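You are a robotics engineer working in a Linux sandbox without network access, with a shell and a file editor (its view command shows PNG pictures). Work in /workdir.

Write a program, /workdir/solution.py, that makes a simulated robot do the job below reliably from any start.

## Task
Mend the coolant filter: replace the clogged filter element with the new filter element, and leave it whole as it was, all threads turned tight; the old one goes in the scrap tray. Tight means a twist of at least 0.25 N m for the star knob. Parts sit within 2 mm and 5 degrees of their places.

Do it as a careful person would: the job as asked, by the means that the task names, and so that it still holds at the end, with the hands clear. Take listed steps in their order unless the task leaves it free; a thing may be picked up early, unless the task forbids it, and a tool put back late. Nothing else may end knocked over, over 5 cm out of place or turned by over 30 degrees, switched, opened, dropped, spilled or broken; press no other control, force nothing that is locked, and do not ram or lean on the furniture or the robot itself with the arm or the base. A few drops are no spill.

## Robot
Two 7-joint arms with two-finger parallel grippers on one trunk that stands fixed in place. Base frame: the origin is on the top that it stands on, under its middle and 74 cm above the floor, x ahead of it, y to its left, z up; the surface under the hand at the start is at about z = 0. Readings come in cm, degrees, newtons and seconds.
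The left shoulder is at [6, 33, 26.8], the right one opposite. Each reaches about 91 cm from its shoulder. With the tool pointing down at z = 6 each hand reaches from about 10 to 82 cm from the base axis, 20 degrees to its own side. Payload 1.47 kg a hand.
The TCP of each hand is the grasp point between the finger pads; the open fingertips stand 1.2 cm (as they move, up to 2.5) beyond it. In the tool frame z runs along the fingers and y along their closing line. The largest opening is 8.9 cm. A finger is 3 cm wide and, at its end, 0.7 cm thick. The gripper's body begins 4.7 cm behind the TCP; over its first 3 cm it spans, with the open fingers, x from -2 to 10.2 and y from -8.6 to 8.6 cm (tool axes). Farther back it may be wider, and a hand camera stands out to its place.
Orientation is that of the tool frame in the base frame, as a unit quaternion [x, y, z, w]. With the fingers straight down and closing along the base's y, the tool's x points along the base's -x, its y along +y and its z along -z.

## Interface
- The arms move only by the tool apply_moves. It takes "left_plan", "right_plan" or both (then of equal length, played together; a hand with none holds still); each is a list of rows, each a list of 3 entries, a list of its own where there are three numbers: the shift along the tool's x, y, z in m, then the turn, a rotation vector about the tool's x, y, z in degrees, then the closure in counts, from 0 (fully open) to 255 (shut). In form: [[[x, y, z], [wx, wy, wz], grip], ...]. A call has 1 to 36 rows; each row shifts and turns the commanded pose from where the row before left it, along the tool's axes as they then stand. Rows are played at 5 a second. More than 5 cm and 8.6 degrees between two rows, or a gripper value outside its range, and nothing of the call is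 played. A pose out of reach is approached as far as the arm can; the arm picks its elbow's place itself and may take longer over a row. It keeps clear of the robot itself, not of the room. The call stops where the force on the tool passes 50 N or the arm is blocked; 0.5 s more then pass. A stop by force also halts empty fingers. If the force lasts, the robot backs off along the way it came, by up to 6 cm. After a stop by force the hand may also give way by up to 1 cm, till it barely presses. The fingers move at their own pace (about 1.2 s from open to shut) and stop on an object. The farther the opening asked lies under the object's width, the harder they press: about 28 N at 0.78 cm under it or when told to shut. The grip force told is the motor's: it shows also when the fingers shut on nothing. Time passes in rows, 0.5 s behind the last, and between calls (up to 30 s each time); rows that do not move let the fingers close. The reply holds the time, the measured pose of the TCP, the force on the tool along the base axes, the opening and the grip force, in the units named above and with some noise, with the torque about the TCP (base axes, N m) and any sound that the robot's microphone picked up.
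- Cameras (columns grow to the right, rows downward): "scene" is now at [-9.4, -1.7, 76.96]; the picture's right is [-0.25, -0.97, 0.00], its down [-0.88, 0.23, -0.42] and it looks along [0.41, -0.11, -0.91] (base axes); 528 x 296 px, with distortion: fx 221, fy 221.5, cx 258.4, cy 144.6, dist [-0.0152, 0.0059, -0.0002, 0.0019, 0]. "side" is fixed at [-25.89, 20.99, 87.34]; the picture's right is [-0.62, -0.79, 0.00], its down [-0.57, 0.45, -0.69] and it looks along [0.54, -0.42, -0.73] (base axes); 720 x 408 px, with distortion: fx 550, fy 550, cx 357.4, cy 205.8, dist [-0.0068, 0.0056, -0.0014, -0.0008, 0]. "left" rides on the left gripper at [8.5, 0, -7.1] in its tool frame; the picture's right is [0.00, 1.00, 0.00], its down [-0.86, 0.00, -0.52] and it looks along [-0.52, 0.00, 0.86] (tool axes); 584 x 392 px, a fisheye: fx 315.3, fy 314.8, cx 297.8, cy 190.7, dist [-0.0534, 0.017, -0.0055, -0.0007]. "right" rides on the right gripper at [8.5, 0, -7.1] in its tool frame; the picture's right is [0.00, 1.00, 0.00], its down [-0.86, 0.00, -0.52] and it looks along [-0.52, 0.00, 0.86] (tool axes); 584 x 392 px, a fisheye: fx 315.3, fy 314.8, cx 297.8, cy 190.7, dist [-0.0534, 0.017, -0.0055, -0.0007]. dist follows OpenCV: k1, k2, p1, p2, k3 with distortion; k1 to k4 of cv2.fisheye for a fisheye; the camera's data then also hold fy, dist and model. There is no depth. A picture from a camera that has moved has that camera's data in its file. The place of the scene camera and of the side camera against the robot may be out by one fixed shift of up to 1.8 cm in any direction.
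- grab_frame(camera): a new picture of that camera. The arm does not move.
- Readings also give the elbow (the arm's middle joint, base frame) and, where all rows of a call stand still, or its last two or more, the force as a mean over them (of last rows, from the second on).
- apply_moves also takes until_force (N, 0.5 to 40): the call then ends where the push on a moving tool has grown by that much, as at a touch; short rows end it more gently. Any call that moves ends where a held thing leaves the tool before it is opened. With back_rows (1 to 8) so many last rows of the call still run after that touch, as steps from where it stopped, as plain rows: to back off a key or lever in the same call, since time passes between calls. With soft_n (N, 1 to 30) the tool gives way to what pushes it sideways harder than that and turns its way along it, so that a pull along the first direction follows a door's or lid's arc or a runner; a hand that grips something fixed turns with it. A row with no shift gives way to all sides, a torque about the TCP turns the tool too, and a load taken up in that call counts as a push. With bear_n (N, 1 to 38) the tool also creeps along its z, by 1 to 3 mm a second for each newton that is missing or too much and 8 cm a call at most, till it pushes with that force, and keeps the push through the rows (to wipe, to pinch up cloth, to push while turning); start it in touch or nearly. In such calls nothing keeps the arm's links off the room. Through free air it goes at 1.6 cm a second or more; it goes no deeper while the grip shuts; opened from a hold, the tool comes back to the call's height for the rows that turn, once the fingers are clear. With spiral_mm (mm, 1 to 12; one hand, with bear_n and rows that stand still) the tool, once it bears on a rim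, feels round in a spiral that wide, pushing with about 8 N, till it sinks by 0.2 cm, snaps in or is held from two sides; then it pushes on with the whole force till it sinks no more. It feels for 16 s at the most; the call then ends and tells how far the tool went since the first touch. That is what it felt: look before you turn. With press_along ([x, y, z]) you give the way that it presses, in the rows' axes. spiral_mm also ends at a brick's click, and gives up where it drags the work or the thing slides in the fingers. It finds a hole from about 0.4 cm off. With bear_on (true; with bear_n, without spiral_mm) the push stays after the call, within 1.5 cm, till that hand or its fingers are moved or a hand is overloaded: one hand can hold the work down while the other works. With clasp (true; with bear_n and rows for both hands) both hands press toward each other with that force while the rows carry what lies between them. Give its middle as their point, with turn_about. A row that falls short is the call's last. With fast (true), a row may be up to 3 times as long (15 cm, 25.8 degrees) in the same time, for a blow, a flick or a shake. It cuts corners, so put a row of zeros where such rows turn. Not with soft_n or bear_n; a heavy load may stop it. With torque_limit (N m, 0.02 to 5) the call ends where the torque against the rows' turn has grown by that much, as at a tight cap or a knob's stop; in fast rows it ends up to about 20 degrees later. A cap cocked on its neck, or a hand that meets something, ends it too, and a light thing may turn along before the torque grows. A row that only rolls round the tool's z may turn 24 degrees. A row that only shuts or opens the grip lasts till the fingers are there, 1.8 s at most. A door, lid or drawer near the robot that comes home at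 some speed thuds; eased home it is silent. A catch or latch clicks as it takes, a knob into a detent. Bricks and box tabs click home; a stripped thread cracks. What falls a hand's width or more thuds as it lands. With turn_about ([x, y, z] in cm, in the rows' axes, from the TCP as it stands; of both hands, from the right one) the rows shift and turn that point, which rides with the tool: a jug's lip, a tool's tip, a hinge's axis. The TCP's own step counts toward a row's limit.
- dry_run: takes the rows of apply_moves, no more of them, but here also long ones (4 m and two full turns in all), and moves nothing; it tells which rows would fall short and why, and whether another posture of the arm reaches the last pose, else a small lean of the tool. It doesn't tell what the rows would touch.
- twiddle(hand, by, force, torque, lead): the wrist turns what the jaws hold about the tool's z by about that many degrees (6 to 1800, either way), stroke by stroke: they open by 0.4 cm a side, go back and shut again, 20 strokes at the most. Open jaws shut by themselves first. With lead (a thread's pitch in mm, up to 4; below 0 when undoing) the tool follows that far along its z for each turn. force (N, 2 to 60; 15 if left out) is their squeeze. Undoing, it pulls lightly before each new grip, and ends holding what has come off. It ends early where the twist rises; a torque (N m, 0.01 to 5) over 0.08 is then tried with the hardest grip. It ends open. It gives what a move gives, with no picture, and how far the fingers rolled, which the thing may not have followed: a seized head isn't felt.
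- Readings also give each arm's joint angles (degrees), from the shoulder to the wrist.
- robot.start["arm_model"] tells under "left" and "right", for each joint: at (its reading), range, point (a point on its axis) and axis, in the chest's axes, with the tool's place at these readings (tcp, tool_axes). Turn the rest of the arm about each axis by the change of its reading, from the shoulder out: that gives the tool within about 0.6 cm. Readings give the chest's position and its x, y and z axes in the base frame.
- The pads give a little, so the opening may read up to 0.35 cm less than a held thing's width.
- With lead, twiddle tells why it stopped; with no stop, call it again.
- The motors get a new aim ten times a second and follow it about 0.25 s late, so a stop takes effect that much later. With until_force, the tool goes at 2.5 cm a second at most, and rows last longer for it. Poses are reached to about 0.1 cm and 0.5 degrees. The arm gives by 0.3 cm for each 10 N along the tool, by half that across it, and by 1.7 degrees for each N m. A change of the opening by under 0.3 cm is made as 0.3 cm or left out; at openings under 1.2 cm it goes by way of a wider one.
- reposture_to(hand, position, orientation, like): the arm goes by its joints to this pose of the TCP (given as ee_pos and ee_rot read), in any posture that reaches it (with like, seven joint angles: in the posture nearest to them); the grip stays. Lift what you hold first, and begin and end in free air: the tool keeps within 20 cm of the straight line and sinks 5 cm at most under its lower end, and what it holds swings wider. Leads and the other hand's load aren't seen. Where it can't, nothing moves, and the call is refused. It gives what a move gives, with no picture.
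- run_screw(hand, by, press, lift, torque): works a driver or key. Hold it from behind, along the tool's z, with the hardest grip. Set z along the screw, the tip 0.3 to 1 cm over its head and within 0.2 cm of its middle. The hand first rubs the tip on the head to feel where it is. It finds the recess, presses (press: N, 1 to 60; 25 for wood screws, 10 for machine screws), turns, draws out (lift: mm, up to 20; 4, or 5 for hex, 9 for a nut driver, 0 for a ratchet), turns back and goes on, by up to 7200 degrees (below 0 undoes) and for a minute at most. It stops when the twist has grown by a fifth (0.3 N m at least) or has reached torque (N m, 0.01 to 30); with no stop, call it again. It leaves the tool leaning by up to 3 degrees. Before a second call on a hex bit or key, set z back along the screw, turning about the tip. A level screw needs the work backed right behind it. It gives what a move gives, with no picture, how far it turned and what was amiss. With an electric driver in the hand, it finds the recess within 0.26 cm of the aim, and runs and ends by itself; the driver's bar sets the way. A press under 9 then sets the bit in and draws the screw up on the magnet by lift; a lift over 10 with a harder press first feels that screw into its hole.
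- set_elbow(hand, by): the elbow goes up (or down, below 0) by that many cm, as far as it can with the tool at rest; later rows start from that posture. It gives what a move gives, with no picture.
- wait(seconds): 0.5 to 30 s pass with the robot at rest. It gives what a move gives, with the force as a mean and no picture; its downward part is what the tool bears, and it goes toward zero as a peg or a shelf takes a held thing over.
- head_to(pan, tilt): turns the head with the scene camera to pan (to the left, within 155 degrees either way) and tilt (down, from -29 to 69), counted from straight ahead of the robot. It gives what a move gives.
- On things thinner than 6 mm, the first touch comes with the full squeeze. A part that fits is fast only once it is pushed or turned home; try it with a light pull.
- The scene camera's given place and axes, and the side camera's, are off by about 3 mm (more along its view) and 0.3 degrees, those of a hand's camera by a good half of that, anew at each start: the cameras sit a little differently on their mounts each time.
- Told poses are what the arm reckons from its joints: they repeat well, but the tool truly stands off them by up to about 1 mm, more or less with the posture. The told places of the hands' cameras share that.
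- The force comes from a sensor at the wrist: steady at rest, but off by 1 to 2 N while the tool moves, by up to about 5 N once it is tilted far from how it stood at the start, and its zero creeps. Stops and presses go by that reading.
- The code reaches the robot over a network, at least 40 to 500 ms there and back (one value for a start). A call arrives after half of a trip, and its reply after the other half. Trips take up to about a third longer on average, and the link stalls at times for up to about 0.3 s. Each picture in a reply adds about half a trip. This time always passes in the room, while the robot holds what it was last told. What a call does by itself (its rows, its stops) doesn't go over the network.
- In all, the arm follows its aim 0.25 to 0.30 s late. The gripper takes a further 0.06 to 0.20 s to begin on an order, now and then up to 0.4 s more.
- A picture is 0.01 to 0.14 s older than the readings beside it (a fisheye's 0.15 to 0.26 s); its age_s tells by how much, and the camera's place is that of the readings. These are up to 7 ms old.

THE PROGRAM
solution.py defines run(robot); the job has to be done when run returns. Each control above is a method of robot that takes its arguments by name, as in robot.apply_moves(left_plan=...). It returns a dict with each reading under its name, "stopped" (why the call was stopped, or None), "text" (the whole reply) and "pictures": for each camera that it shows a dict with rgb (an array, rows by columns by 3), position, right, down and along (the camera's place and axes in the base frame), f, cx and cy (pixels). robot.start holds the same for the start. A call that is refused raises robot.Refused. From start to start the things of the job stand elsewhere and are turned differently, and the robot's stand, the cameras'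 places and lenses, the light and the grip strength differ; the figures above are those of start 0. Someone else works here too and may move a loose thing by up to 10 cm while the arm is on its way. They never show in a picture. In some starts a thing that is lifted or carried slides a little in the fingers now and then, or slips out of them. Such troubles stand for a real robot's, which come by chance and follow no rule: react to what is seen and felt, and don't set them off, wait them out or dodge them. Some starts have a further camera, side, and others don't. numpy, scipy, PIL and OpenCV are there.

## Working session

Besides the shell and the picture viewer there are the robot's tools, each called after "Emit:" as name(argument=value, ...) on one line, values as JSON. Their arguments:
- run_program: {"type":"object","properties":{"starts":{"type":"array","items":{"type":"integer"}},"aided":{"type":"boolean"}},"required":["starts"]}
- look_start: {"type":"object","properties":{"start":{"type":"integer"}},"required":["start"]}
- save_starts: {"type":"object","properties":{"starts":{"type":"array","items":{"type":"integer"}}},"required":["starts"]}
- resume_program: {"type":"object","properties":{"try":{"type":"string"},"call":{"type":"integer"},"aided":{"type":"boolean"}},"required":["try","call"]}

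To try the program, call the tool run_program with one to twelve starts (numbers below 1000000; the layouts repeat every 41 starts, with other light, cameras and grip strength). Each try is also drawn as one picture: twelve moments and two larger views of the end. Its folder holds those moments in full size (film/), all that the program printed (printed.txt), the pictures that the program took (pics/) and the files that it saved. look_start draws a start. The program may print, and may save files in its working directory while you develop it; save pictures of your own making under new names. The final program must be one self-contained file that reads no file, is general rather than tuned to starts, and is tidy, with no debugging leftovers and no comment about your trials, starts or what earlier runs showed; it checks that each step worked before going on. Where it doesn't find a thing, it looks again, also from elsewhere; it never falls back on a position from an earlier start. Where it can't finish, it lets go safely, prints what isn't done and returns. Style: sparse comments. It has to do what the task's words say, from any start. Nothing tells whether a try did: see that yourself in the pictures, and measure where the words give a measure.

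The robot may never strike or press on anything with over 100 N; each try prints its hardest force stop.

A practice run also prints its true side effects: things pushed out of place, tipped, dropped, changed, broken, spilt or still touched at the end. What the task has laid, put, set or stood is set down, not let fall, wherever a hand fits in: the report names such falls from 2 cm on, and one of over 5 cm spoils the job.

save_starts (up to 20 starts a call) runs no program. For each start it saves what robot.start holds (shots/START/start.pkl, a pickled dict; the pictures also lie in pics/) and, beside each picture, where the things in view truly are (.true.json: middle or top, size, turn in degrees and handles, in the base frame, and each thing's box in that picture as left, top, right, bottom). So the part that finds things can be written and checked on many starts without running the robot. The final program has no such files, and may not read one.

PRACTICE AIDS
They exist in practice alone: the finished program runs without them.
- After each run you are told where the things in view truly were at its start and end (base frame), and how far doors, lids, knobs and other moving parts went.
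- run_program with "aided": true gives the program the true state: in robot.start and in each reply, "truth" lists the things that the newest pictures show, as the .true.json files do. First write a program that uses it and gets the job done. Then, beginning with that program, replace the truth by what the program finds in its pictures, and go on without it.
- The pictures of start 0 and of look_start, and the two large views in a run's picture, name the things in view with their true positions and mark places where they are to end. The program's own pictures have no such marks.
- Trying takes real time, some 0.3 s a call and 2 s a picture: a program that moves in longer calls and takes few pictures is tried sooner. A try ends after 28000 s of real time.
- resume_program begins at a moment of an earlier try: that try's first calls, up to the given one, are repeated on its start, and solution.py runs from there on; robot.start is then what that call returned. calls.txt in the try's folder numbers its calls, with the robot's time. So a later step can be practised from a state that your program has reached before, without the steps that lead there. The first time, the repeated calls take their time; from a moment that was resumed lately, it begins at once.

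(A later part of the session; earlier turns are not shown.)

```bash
        else:
            self.where[part] = pose
            self.unsure.discard(part)
        return pose is not None

    # ---- taking hold

    def grasps(self, part, pose):
        bearing, tilt = self.arm.bearing(pose.foot), pose.tilt
        if self.is_on_rod(pose):
            twists, leans = [-STROKE / 2 if part is KNOB else 0], [0]
        elif abs(tilt - 90) > 80:
            twists, leans = TWISTS, [0, 15, -15, 30, -30, 45, 60]
        else:
            twists = [t for t in wrap(heading(pose.axis) - bearing + np.array([0, 180])) if abs(t) < 165]
            leans = [-32, -20, 0, 15, 30, 45, 60] + [lean for lean in (tilt, -tilt) if -33 < lean < 60]
        floor = pose.foot[2] - part.sag(tilt)
        for twist in twists:
            for lean in leans:
                rot = attitude(bearing + twist, lean)
                side, fingers = rot.apply([1, 0, 0]), rot.apply(UP)
                askew = slant(rot.inv().apply(pose.axis))
                if abs(askew) < 3:
                    pos, gap, width = pose.at(part.hold + PAD), part.gap, part.width
                else:
                    point = pose.at(part.height / 2)
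                    if part.tall and abs(tilt - 90) > 80:
                        point = at_height(point, floor + part.hold)
                    pos, width = point - fingers, 2 * part.radius - 0.05
                    gap = max(part.gap, width + 1.6)
                short = floor + 0.1 - (pos[2] + finger_reach(width) * fingers[2] - 1.5 * abs(side[2]))
                if short > 0 and abs(askew) >= 3 and lean:
                    slide = min(1.0, short / abs(side[2]))
                    pos, short = pos + slide * np.sign(lean) * side, short - slide * abs(side[2])
                pos = pos + max(short, 0) * fingers / fingers[2]
                cost = abs(twist) / 100 + abs(lean) / 30 + 3 * (abs(askew) >= 3) + abs(askew) / 15 \
                    + abs(askew - np.clip(askew, *LEAN_RANGE)) / 3
                yield Move(cost, pos, rot, pos - 5.5 * fingers, gap, width)

    def grasp(self, part):
        arm = self.arm
        for _ in range(4):
            if part in self.unsure or part not in self.where:
                self.seek(part)
            planned = self.where[part]
            move = self.choose(list(self.grasps(part, planned)), part)
            if move is None:
                self.unsure.add(part)
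                raise Trouble(f'the {part.name} is out of reach')
            if self.is_on_rod(planned):
                move.hover[2] = max(move.hover[2], ROD_TOP + 4)
            arm.grip(move.gap)
            self.travel(move.hover, move.rot)
            if self.is_on_rod(planned):
                arm.raise_elbow()
            if self.confirm(part):
                shift = self.where[part].at(part.height / 2) - planned.at(part.height / 2)
                if self.is_on_rod(planned) and abs(shift[2]) < 0.3:
                    self.where[part], shift = planned, np.zeros(3)
                if np.linalg.norm(shift) < 0.8:
                    break
        else:
            raise Trouble(f'the {part.name} is not where it seemed to be')

        pos, fingers = move.pos + shift, move.rot.apply(UP)
        arm.follow([(move.hover + shift, move.rot)])
        touched = arm.feel(pos, move.rot, 5.5)
        if touched and np.linalg.norm(arm.pos - pos) > 0.4:
            self.let_be(part, move.gap, 'the fingers met something')
        if touched:
            pos = pos + ((arm.pos - pos) @ fingers - 0.25) * fingers
        arm.trim(pos, move.rot)
        arm.grip(0)
        if abs(arm.width - move.width) > 0.35:
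            self.let_be(part, move.gap, 'the fingers did not close on it')
        self.note_load(part, self.where[part], move.gap)

    def let_be(self, part, gap, why):
        self.release(gap)
        self.unsure.add(part)
        raise Trouble(f'{part.name}: {why}')

    def note_load(self, part, pose, gap):
        taken = Pose(self.arm.pos, self.arm.rot).inv() * pose
        along = slant(taken.axis)
        rot = Rotation.from_euler('y', 180 - along, degrees=True)
        taken = Pose(taken.at(part.height / 2) * [1, 0, 1] - rot.apply(part.height / 2 * UP), rot)
        seen, quality = self.in_hand(part, self.look(), taken)
        if quality > 0.4 and np.linalg.norm(seen.at(part.height / 2) - taken.at(part.height / 2)) > 0.7:
            self.let_be(part, gap, 'it sits badly in the fingers')
        if part is KNOB:
            taken.foot[1] = np.clip(seen.at(part.hold)[1], -0.12, 0.12)
        self.load = Load(part, self.arm.width, taken, taken, seen if quality > 0.3 else taken)

    @staticmethod
    def in_hand(part, view, guess):
        """The held part's pose in the tool frame, and how well it fits."""
        doubts = (0.3, 0.1, 0.3), (0.7, 5)
        pose, quality = settle(part, [view], view.tool * guess, *doubts)
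        if quality < 0.55:
            patch = Patch(view, part, (view.tool * guess).at(part.height / 2), 0.5 * part.radius + 1.2, 56)
            pivot = guess.at(part.hold)
            slid = []
            for turn in Rotation.from_euler('y', [[-24], [-16], [-8], [0], [8], [16], [24]], degrees=True):
                slid += [view.tool * Pose(pivot + turn.apply(guess.foot - pivot) + [x, 0, z], turn * guess.rot)
                         for x in (-0.6, -0.3, 0, 0.3, 0.6) for z in (-0.3, 0, 0.3, 0.6, 0.9, 1.3)]
            for start in sorted(slid, key=lambda p: -patch.score(p)[0])[:4]:
                other, other_quality = settle(part, [view], start, *doubts)
                if other_quality > quality + 0.08:
                    pose, quality = other, other_quality
        return view.tool.inv() * pose, quality

    def holding(self):
        return self.load is not None and self.arm.width > 0.6

    def check_load(self):
        """Allow for a slide in the fingers; gives the view of what lies beyond the load."""
        load = self.load
        if not self.holding():
            raise Trouble(f'the {load.part.name} slipped out')
        view = self.look()
        seen, quality = self.in_hand(load.part, view, load.seen)
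        middle = load.part.height / 2
        shift = (seen.at(middle) - load.seen.at(middle)) * [1, 0, 1]
        turn = wrap(slant(seen.axis) - slant(load.seen.axis))
        load.sure = quality > 0.3 and abs(self.arm.width - load.width) < 0.3
        load.pose = load.taken
        if load.sure and (np.linalg.norm(shift) > 0.12 or abs(turn) > 2.5):
            rot = Rotation.from_euler('y', -turn * (abs(turn) > 1.5), degrees=True) * load.taken.rot
            load.pose = Pose(load.taken.at(middle) + shift - rot.apply(middle * UP), rot)
        return self.look_past_load(view)

    def lift(self):
        arm, part = self.arm, self.load.part
        pose = Pose(arm.pos, arm.rot) * self.load.pose
        if self.is_on_rod(pose):
            arm.follow([(arm.pos + max(ROD_TOP + 1 - pose.foot[2], 0.5) * UP, arm.rot)], step=1.5)
        else:
            arm.follow([(arm.pos - 4 * arm.rot.apply(UP), arm.rot)], step=2.0)

    def release(self, gap):
        arm = self.arm
        arm.grip(gap)
        self.load = None
        goal = arm.pos - 5.5 * arm.rot.apply(UP)
        if apart(arm.pos, self.axis) < 2:
            goal[2] = max(goal[2], ROD_TOP + 4)
        arm.follow([(goal, arm.rot)], step=2.5)

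    def take(self, part):
        self.grasp(part)
        if part is KNOB and self.is_on_rod(self.where[part]):
            self.unscrew()
        self.lift()

    # ---- setting down

    def free_spots(self, part):
        def distance(point):
            return np.linalg.norm((self.cells - point)[..., :2], axis=-1)
        room = ndimage.distance_transform_edt(self.bare)
        extra = [(spot, 2, 0) for spot in self.spoilt_spots] + [(self.tray, 8, 0)] * (self.tray is not None)
        for middle, radius, top in self.posts(part) + extra:
            room = np.minimum(room, distance(middle) - radius - 3 * (top > 7))
        reach = distance(self.arm.base)
        cost = 0.3 * distance(self.axis) + 2 * np.maximum(8 - room, 0) + np.maximum(12 - self.cells[..., 0], 0) \
            + 1.2 * np.maximum(min(apart(self.axis, self.arm.base) + 4, 37) - reach, 0) + 2 * np.maximum(reach - 56, 0)
        cost[room < part.radius + 2] = np.inf
        for _ in range(6):
            best = np.unravel_index(cost.argmin(), cost.shape)
            if np.isfinite(cost[best]):
                yield cost[best], self.cells[best]
                cost[distance(self.cells[best]) < 6] = np.inf

    def landings(self, places, leeway=(0,)):
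        """Moves that set the load on one of the places, as nearly upright as the wrist allows."""
        part, held = self.load.part, self.load.pose
        askew = slant(held.axis)
        left_over = abs(askew - np.clip(askew, *LEAN_RANGE))
        rest = min([r for r in part.rests if r > left_over - 12] + [180])
        lean = np.clip(askew - np.sign(askew) * rest, *LEAN_RANGE)
        for cost, place in places:
            for twist in TWISTS:
                for extra in leeway:
                    rot = attitude(self.arm.bearing(place) + twist, lean + extra)
                    lowest = min(rot.apply(hull_points(part, held))[:, 2].min(),
                                 rot.apply(hand_points(self.arm.width))[:, 2].min())
                    pos = place - at_height(rot.apply(held.at(part.height / 2)), lowest)
                    yield Move(cost + abs(twist) / 100 + abs(extra) / 3, pos, rot, pos + 7 * UP, self.load.width + 2)

    def lower_onto(self, colour, places, leeway=(0,)):
        """Set the load down on one of the places; False if that is not free and of this colour."""
        arm, part = self.arm, self.load.part
        move = self.choose(list(self.landings(places, leeway)))
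        if move is None:
            raise Trouble(f'no place for the {part.name} is in reach')
        place = min((p for _, p in places), key=lambda p: apart(p, move.pos + move.rot.apply(self.load.pose.at(part.height / 2))))
        self.travel(move.hover, move.rot)
        planned = self.load.pose
        view = self.check_load()
        disc = plane_grid(place, part.radius + 1.5, 0.4, place[2])
        fit, clear = (m[np.linalg.norm(disc - place, axis=-1) < part.radius + 1.5] for m in view.plan_view([colour], disc))
        if clear.sum() > 8 and (fit > 0.4).sum() < 0.88 * (clear > 0.4).sum():
            self.spoilt_spots.append(place)
            return False
        if self.load.pose is not planned:
            move = min(self.landings([(0, place)], leeway), key=lambda m: (m.rot * move.rot.inv()).magnitude())
        arm.follow([(move.pos + (1.2 if self.load.sure else 3) * UP, move.rot)], step=2.5)
        if not arm.feel(move.pos - 1.2 * UP, move.rot, 4) and not arm.feel(move.pos - 2.5 * UP, move.rot, 4):
            raise Trouble(f'the {part.name} did not touch down')
        if not self.holding():
            raise Trouble(f'the {part.name} slipped out')
        pose = Pose(arm.pos, arm.rot) * self.load.pose
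        rest = min(part.rests, key=lambda r: abs(r - pose.tilt))
        self.where[part] = resting(part, at_height(pose.at(part.height / 2), place[2]), rest, heading(pose.axis))
        turned_up = abs(slant(self.load.pose.axis)) > 35 and rest == 0 and part is BOWL
        self.release(min(max(part.gap, self.load.width + 1.6), MAX_OPEN))
        if self.confirm(part) and turned_up:
            self.unsure.add(part)
        return True

    def set_down(self):
        for _ in range(4):
            if self.lower_onto('bench', list(self.free_spots(self.load.part))):
                return
        raise Trouble('there is no free place on the bench')

    def scrap(self):
        for _ in range(3):
            places = [(0, self.tray)] + [(2, self.tray + 2.2 * toward(a)) for a in range(0, 360, 60)]
            places = [(cost + max(22 - apart(p, self.arm.base), 0), p) for cost, p in places]
            if self.lower_onto('red', places, leeway=(0, -15, 15, -30)):
                return
            self.seek_tray(self.survey(self.tray, 30))
        raise Trouble('the tray is not where it seemed to be')

    # ---- the rod and its thread

    def fit(self):
        arm, part = self.arm, self.load.part
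        if abs(slant(self.load.pose.axis)) > 8:
            return self.set_down()
        yaw = arm.bearing(self.axis) + (3 * LOBE if part is KNOB else 0)
        hole = part.height if part is BOWL else 0

        def above(foot_height):
            rot = attitude(yaw, slant(self.load.pose.axis))
            return at_height(self.axis, foot_height + hole) - rot.apply(self.load.pose.at(hole)), rot

        self.travel(*above(ROD_TOP + 1.2))
        arm.raise_elbow()
        self.check_load()
        off = self.load.pose.at(part.hold) - self.load.taken.at(part.hold)
        if not self.load.sure or abs(slant(self.load.pose.axis)) > 6 or abs(off[0]) > 0.5 or off[2] > part.height / 4 + 0.15:
            return self.set_down()
        arm.trim(*above(ROD_TOP + 0.5))
        pos, rot = above(part.seat)
        arm.feel(pos - 0.6 * UP, rot, 6)
        if part is KNOB:
            self.screw_on()
        else:
            for _ in range(3):
                if arm.pos[2] - pos[2] < 0.3 or not self.holding():
                    break
                arm.play(arm.still(10), bear_n=8, spiral_mm=4)
                arm.feel(at_height(arm.pos, pos[2] - 0.6), arm.rot, 6)
            if not self.holding() or arm.pos[2] - pos[2] + part.seat > ROD_TOP - 0.4:
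                raise Trouble(f'the {part.name} did not go onto the rod')
        self.where[part] = standing(at_height(self.axis, part.seat))
        self.release(part.gap)
        self.confirm(part)

    def is_loose(self):
        """Pull lightly at the knob."""
        arm = self.arm
        before = arm.pos[2]
        arm.play([[[0, 0, -0.0025], [0, 0, 0], arm.closure]] + arm.still(3))
        loose = arm.pos[2] - before > 0.16
        if not loose:
            arm.play([[[0, 0, 0.0025], [0, 0, 0], arm.closure]])
        return loose

    def new_grip(self, twist):
        """Let go of the knob and take it again near this twist, a whole number of lobes on."""
        arm = self.arm
        turn = LOBE * round((arm.twist - twist) / LOBE)
        arm.closure = counts(KNOB.gap)
        if not arm.play(arm.still(3) + arm.roll(turn, follow_thread=False) if turn else arm.still(3)):
            raise Trouble('the hand could not turn back round the knob')
        arm.grip(0)
        if abs(arm.width - KNOB.width) > 0.35:
            self.let_be(KNOB, KNOB.gap, 'it is not between the fingers')

    def unscrew(self):
        arm, load, start = self.arm, self.load, self.arm.pos[2]
        self.load = None
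        for stroke in range(16):
            if stroke:
                self.new_grip(-STROKE / 2)
            arm.play(arm.roll(-STROKE) + arm.still(2))
            if self.is_loose():
                risen = standing(self.where[KNOB].foot + (arm.pos[2] - start) * UP)
                self.load = load
                return self.note_load(KNOB, risen, KNOB.gap)
        self.let_be(KNOB, KNOB.gap, 'it does not come off')

    def screw_on(self):
        arm = self.arm
        arm.play(arm.roll(6 * LOBE, follow_thread=False) + arm.still(2), bear_n=5)
        arm.play([[[0, 0, -0.001], [0, 0, 0], arm.closure]] + arm.still(2))
        if not self.holding() or self.is_loose():
            raise Trouble('the knob did not take the thread')
        self.load = None
        self.where[KNOB] = standing(at_height(self.axis, KNOB.seat))
        self.tight = snug = False
        for _ in range(20):
            self.new_grip(STROKE / 2 * (0.3 if snug else 1))
            arm.play(arm.roll(70, step=2) if snug else arm.roll(STROKE), torque_limit=TIGHT if snug else SNUG)
            stiff = 'torque' in (arm.state['stopped'] or '')
            if snug and stiff:
                self.tight = True
                return
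            snug = stiff
        self.let_be(KNOB, KNOB.gap, 'it does not get tight')

    # ---- the steps

    def is_seated(self, part):
        pose = self.where[part]
        return self.is_on_rod(pose) and abs(pose.foot[2] - part.seat) < 0.25 and (part is not KNOB or self.tight)

    def is_aside(self, part):
        return apart(self.where[part].at(part.height / 2), self.axis) > 7

    def is_scrapped(self, part):
        return apart(self.where[part].at(part.height / 2), self.tray) < 5.5

    def recover(self):
        """After a mishap: note a lost load, or set down what is still held."""
        load = self.load
        if load and self.holding():
            self.lift()
            self.set_down()
        elif load:
            self.where[load.part] = standing(at_height(self.arm.pos, 0))
            self.unsure.add(load.part)
            self.load = None
            self.arm.state = self.robot.wait(seconds=2)

    def step(self, part, put, done):
        for _ in range(9):
            try:
                self.recover()
                if part in self.unsure or part not in self.where:
                    self.seek(part)
                    if done == self.is_scrapped:
                        self.seek_tray(self.survey(self.tray, 30))
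                if done(part):
                    return
                self.take(part)
                put()
            except (Trouble, self.robot.Refused) as trouble:
                print(f'Trying again: {trouble}')
        raise Trouble(f'the {part.name} could not be brought to its place')

    def steps(self):
        yield 'find the filter, the tray and the new element', self.look_round
        for part in (KNOB, COLLAR, BOWL, RETAINER):
            yield f'take off the {part.name}', partial(self.step, part, self.set_down, self.is_aside)
        yield 'put the clogged element in the tray', partial(self.step, OLD, self.scrap, self.is_scrapped)
        for part in (NEW, RETAINER, BOWL, COLLAR, KNOB):
            yield f'fit the {part.name}', partial(self.step, part, self.fit, self.is_seated)
        yield 'check that the clogged element is in the tray', self.check_tray

    def look_round(self):
        views = self.find_filter()
        self.seek_tray(views)
        found = [f for f in search(NEW, views, self.axis, 45) if f[0] > 0.4 and apart(f[1].foot, self.axis) > 4]
        if found:
            self.where[NEW] = found[0][1]
        else:
            self.seek(NEW)

    def check_tray(self):
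        views = self.survey(self.tray, 26, twists=(0,))
        found = search(OLD, views, self.where[OLD].at(OLD.height / 2), 1.5, OLD.rests, TRAY_FLOOR)
        tray = find_tray(views, self.tray, 12) if views else None
        if not found or found[0][0] < 0.35 or tray is None or apart(tray, self.tray) > 3:
            self.unsure.add(OLD)
            self.step(OLD, self.scrap, self.is_scrapped)

    def withdraw(self):
        if self.arm is None:
            return
        for _ in range(2):
            try:
                self.recover()
            except (Trouble, self.robot.Refused):
                pass
        if not self.holding():
            self.arm.grip(MAX_OPEN)
        self.arm.play(self.arm.rows([(at_height(self.arm.pos, max(self.arm.pos[2], 30)), self.arm.rot)]))


def run(robot):
    job = Job(robot)
    steps = list(job.steps())
    try:
        while steps:
            steps[0][1]()
            steps.pop(0)
        print('The filter has its new element, and the knob is tight.')
    except (Trouble, Missing, robot.Refused) as problem:
        print(f'Stopped: {"cannot find " * isinstance(problem, Missing)}{problem}')
        print('Not done: ' + '; '.join(name for name, _ in steps))
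    job.withdraw()
E
sed -i 's/^from dataclasses import dataclass/from dataclasses import dataclass\nfrom functools import partial/' src/a_head.py
sed -i 's/        self.where, self.unsure, self.spoilt_spots = {}, set(), \[\]/&\n        self.tight = False/' src/d_job.py
sed -i "s/'b2_vision','c_arm')/'b2_vision','c_arm','d_job')/" dev/off.py
python3 dev/v1.py | grep -v "^    \["; python3 dev/v3.py runs/013_start0 runs/013_start2 | cut -c1-150
cat > dev/v5.py <<'E'
from off import *
import pickle
for s in range(40):
    d=pickle.load(open(f'shots/{s}/start.pkl','rb')); T={t['name']:t for t in json.load(open(f'shots/{s}/pics/000_side.true.json'))['things']}; ax=np.array(T['filter bowl']['centre']); out=[]
    V={n:View(p,FA(d,np.zeros(6),n) if n in('left','right') else None) for n,p in d['pictures'].items()}
    for names in (V,[n for n in V if n!='side']):
        t=time.time(); f=search(FILTER,[V[n] for n in names],np.array([30.,0,0]),75,floor=3.4,count=8); out.append([(round(float(sc),2),round(float(apart(p.foot,ax)),1)) for sc,p in f[:2]])
    if any(not o or o[0][1]>2.5 or o[0][0]<.35 for o in out) or s<2: print(s,out,round(time.time()-t,1))
E
python3 dev/v5.py
```

```text
search [(np.float64(0.65), array([14.25, -0.74,  3.4 ])), (np.float64(0.64), array([14.13, -0.74,  3.4 ])), (np.float64(0.63), array([14.28, -0.83,  3.4 ]))] 0.2512855529785156
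[ 0.14 -0.05 -4.7 ] 0.33971286069115714
[ 0.1  -0.03 -4.7 ] 0.8438365846610502 [ 0.2  -0.17 -0.01] [-0.33 -0.07 -0.07] 1.8678512573242188
tray [ 31.1 -12.2   0.4] [30.8, -11.7, 1.5]
new [(np.float64(0.64), array([ 12.66, -24.47,   0.  ])), (np.float64(0.25), array([18.97, -1.59,  0.  ])), (np.float64(0.19), array([-13.08, -22.56,   0.  ])), (np.float64(0.18), array([ 6.79, 25.51,  0.  ]))] [12.4, -24.2, 3.2] 0.46703433990478516
search [(np.float64(0.66), array([29.5, 49.4,  3.4])), (np.float64(0.66), array([29.5 , 49.37,  3.4 ])), (np.float64(0.0), array([27.85, 53.52,  3.4 ]))] 0.368527889251709
[ 0.05 -0.07 -4.72] 0.7197298642514808
[ 0.05 -0.07 -4.72] 0.872178229122051 [ 0.    0.02 -0.04] [-0.2   0.06  0.03] 1.9999637603759766
tray [22.  27.   0.4] [22.3, 27.9, 1.5]
new [(np.float64(0.77), array([10.39, 54.95,  0.  ])), (np.float64(0.41), array([ 9.76, 35.34,  0.  ])), (np.float64(0.22), array([26.48, 46.41,  0.  ])), (np.float64(0.21), array([26.3 , 46.85,  0.  ]))] [10.6, 55.0, 3.2] 0.4491896629333496
('clogged filt', 'bench') 2 mean [ 0.04 -0.02 -0.02  0.    0.    0.58  0.69] sd [0.02 0.03 0.   0.   0.  ] min [0.56 0.57]
('clogged filt', 'held') 8 mean [ 0.1   0.01 -0.21 -0.31  0.21  0.81  0.79] sd [0.17 0.05 0.07 2.03 0.29] min [0.75 0.7 ]
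('clogged filt', 'rod') 2 mean [ 0.1  -0.02 -0.01  0.    0.    0.66  0.79] sd [0.03 0.07 0.   0.   0.  ] min [0.58 0.79]
('element reta', 'bench') 3 mean [-0.05  0.03 -0.    0.    0.    0.83  0.86] sd [0.02 0.08 0.01 0.   0.  ] min [0.81 0.83]
('element reta', 'held') 8 mean [-0.08  0.01 -0.05  0.28 -0.01  0.84  0.7 ] sd [0.15 0.07 0.15 1.03 0.11] min [0.54 0.64]
('element reta', 'rod') 3 mean [ 0.    0.02 -0.01  0.    0.    0.76  0.74] sd [0.02 0.06 0.   0.   0.  ] min [0.69 0.66]
('filter bowl', 'bench') 3 mean [-0.03  0.03 -0.04  0.    0.    0.81  0.8 ] sd [0.04 0.04 0.01 0.   0.  ] min [0.74 0.77]
('filter bowl', 'held') 8 mean [ 0.16  0.02 -0.22  0.41 -0.29  0.76  0.77] sd [0.07 0.06 0.16 0.78 0.17] min [0.62 0.66]
('filter bowl', 'rod') 3 mean [ 0.05  0.04 -0.02  0.    0.    0.79  0.78] sd [0.05 0.04 0.01 0.   0.  ] min [0.69 0.72]
('new filter e', 'bench') 9 mean [ 0.03 -0.01 -0.03  0.    0.    0.54  0.76] sd [0.04 0.05 0.01 0.   0.  ] min [0.46 0.58]
('new filter e', 'held') 10 mean [ 0.96  0.02 -0.17 -0.42  0.04  0.47  0.53] sd [0.55 0.08 0.21 2.96 0.32] min [0.3 0.2]
('new filter e', 'rod') 1 mean [ 0.03  0.06 -0.01  0.    0.    0.72  0.46] sd [0. 0. 0. 0. 0.] min [0.72 0.46]
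('sealing coll', 'bench') 3 mean [ 0.07  0.05 -0.01  0.    0.    1.    0.69] sd [0.01 0.01 0.   0.   0.  ] min [0.99 0.61]
('sealing coll', 'held') 7 mean [-0.03  0.04 -0.04  2.09  0.15  0.92  0.64] sd [0.06 0.05 0.1  2.42 0.19] min [0.84 0.36]
('sealing coll', 'rod') 2 mean [ 0.08  0.02 -0.02  0.    0.    0.88  0.57] sd [0.03 0.07 0.   0.   0.  ] min [0.77 0.56]
('star knob', 'bench') 2 mean [ 0.02 -0.01 -0.    0.    0.    0.73  0.75] sd [0.02 0.06 0.   0.   0.  ] min [0.72 0.75]
('star knob', 'held') 4 mean [-0.01  0.04 -0.02  1.8  -0.63  0.65  0.73] sd [0.19 0.04 0.07 3.11 0.95] min [0.35 0.66]
0 [[(0.6, 0.8), (0.14, 29.7)], [(0.56, 0.8), (0.15, 29.6)]] 0.6
1 [[(0.57, 0.5), (0.56, 0.8)], [(0.54, 0.3), (0.54, 0.2)]] 0.8
2 [[(0.28, 0.7), (0.27, 0.9)], [(0.12, 46.9), (0.12, 1.7)]] 0.6
8 [[(0.62, 0.5), (0.12, 27.6)], [(0.13, 27.8), (0.11, 55.0)]] 0.7
14 [[(0.2, 3.5), (0.08, 32.7)], [(0.1, 32.9), (0.08, 55.7)]] 0.7
18 [[(0.37, 1.5), (0.37, 1.4)], [(0.1, 2.3), (0.09, 46.0)]] 0.6
25 [[(0.11, 37.9), (0.08, 43.2)], [(0.13, 37.9), (0.12, 65.9)]] 0.7
31 [[(0.41, 0.1), (0.41, 0.0)], [(0.3, 0.1), (0.23, 78.0)]] 0.7
```

```bash
cd /workdir; ls; ls src dev runs 2>/dev/null; wc -l src/*.py; cat src/a_head.py src/b1_parts.py
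```

```text
dev
pics
runs
shots
solution.py
src
start0
v
dev:
aid.py
base.py
cam.py
col.py
k1.py
k2.py
kin.py
lst.py
mont.py
off.py
show.sh
t1.py
v1.py
v2.py
v3.py
v4.py
v5.py

runs:
003_start1
004_start1
005_start1
006_start1
007_start1
008_start1
009_start1
010_start1
011_start1
012_start1
013_start0
013_start2

src:
a_head.py
b1_parts.py
b2_vision.py
c_arm.py
d_job.py
   49 src/a_head.py
   97 src/b1_parts.py
  369 src/b2_vision.py
  125 src/c_arm.py
  707 src/d_job.py
 1347 total
"""Replace the element of the coolant filter. Lengths are in cm, angles in degrees."""
from dataclasses import dataclass
from functools import partial

import cv2
import numpy as np
from scipy import ndimage
from scipy.spatial.transform import Rotation

UP = np.array([0.0, 0.0, 1.0])


class Trouble(Exception):
    """A step has not worked."""


def unit(v):
    return v / np.maximum(np.linalg.norm(v, axis=-1, keepdims=True), 1e-9)


def wrap(angle):
    return (angle + 180) % 360 - 180


def heading(v):
    return np.degrees(np.arctan2(v[1], v[0]))


def toward(angle):
    angle = np.radians(angle)
    return np.stack([np.cos(angle), np.sin(angle), np.zeros_like(angle)], -1)


def between(a, b):
    return np.degrees(np.arccos(np.clip(np.dot(a, b), -1, 1)))


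def at_height(point, z):
    return np.array([point[0], point[1], z], float)


def apart(a, b):
    return np.hypot(a[0] - b[0], a[1] - b[1])


def attitude(yaw, lean=0.0):
    """Fingers down and the hand's camera toward yaw; a positive lean lifts the camera's side."""
    return Rotation.from_euler('ZXY', [yaw, 180, lean], degrees=True)


# ---------------------------------------------------------------- the parts

@dataclass(frozen=True)
class Drum:
    """One round step of a part; low and high count from the part's foot, a bore shows in an end face."""
    radius: float
    low: float
    high: float
    colour: str
    bore: float = 0.0
    lobes: int = 0


@dataclass(frozen=True)
class Part:
    name: str
    drums: tuple
    seat: float     # height of its foot when it is fitted
    hold: float     # height above its foot of the pads' middle
    width: float
    gap: float      # opening of the jaws round it
    rests: tuple    # tilts at which it can come to rest

    @property
    def height(self):
        return max(d.high for d in self.drums)

    @property
    def radius(self):
        return max(d.radius for d in self.drums)

    @property
    def tall(self):
        return self.height > 4

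    def sag(self, tilt):
        """How far its lowest point lies under the middle of its foot."""
        c, s = np.cos(np.radians(tilt)), np.sin(np.radians(tilt))
        return max(d.radius * s - z * c for d in self.drums for z in (d.low, d.high))


@dataclass
class Pose:
    foot: np.ndarray
    rot: Rotation

    @property
    def axis(self):
        return self.rot.apply(UP)

    @property
    def tilt(self):
        return between(self.axis, UP)

    def at(self, height):
        return self.foot + height * self.axis

    def __mul__(self, other):
        return Pose(self.foot + self.rot.apply(other.foot), self.rot * other.rot)

    def inv(self):
        return Pose(-self.rot.inv().apply(self.foot), self.rot.inv())


def standing(foot):
    return Pose(np.array(foot, float), Rotation.identity())


def element(name, caps, pleats):
    drums = Drum(2.2, 0, 0.4, caps, 0.85), Drum(2.13, 0.4, 6.0, pleats), Drum(2.2, 6.0, 6.4, caps, 0.85)
    return Part(name, drums, seat=4.1, hold=5.2, width=4.3, gap=6.8, rests=(0, 90))


KNOB = Part('star knob', (Drum(0.8, 0, 1.15, 'black', 0.38), Drum(1.84, 1.15, 2.5, 'black', 0.38, lobes=7)),
            seat=13.6, hold=1.75, width=3.8, gap=5.4, rests=(0, 49, 90, 180))
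COLLAR = Part('sealing collar', (Drum(1.19, 0, 0.78, 'shiny'), Drum(1.2, 0.78, 0.8, 'copper', 0.5)),
              seat=12.8, hold=1.32, width=2.35, gap=4.0, rests=(0, 90))
BOWL = Part('filter bowl', (Drum(2.9, 0, 9.1, 'blue', 2.6), Drum(1.2, 9.1, 9.4, 'blue', 0.48)),
            seat=3.4, hold=6.8, width=5.75, gap=8.9, rests=(0, 90, 180))
RETAINER = Part('element retainer', (Drum(0.85, 0, 0.5, 'black', 0.48), Drum(1.9, 0.5, 0.8, 'black'),
                                     Drum(1.07, 0.8, 2.0, 'black', 0.48)),
                seat=10.0, hold=2.2, width=2.15, gap=4.4, rests=(0, 26, 124, 180))
OLD = element('clogged filter element', 'tan', 'brown')
NEW = element('new filter element', 'white', 'grey')
FILTER = Part('filter', (Drum(2.9, 0, 9.1, 'blue'), Drum(1.2, 9.1, 10.2, 'shiny'),
                         Drum(1.84, 11.35, 12.7, 'black', 0.38, lobes=7)),
              seat=BOWL.seat, hold=0, width=0, gap=0, rests=(0,))

ROD_TOP = 14.4
BLOCK_TOP = 3.4
TRAY_SIZE = 13.0, 11.5
TRAY_FLOOR = 0.4
PAD = 1.3       # from the TCP to the pads' middle
PITCH = 0.125
LOBE = 360 / 7
```

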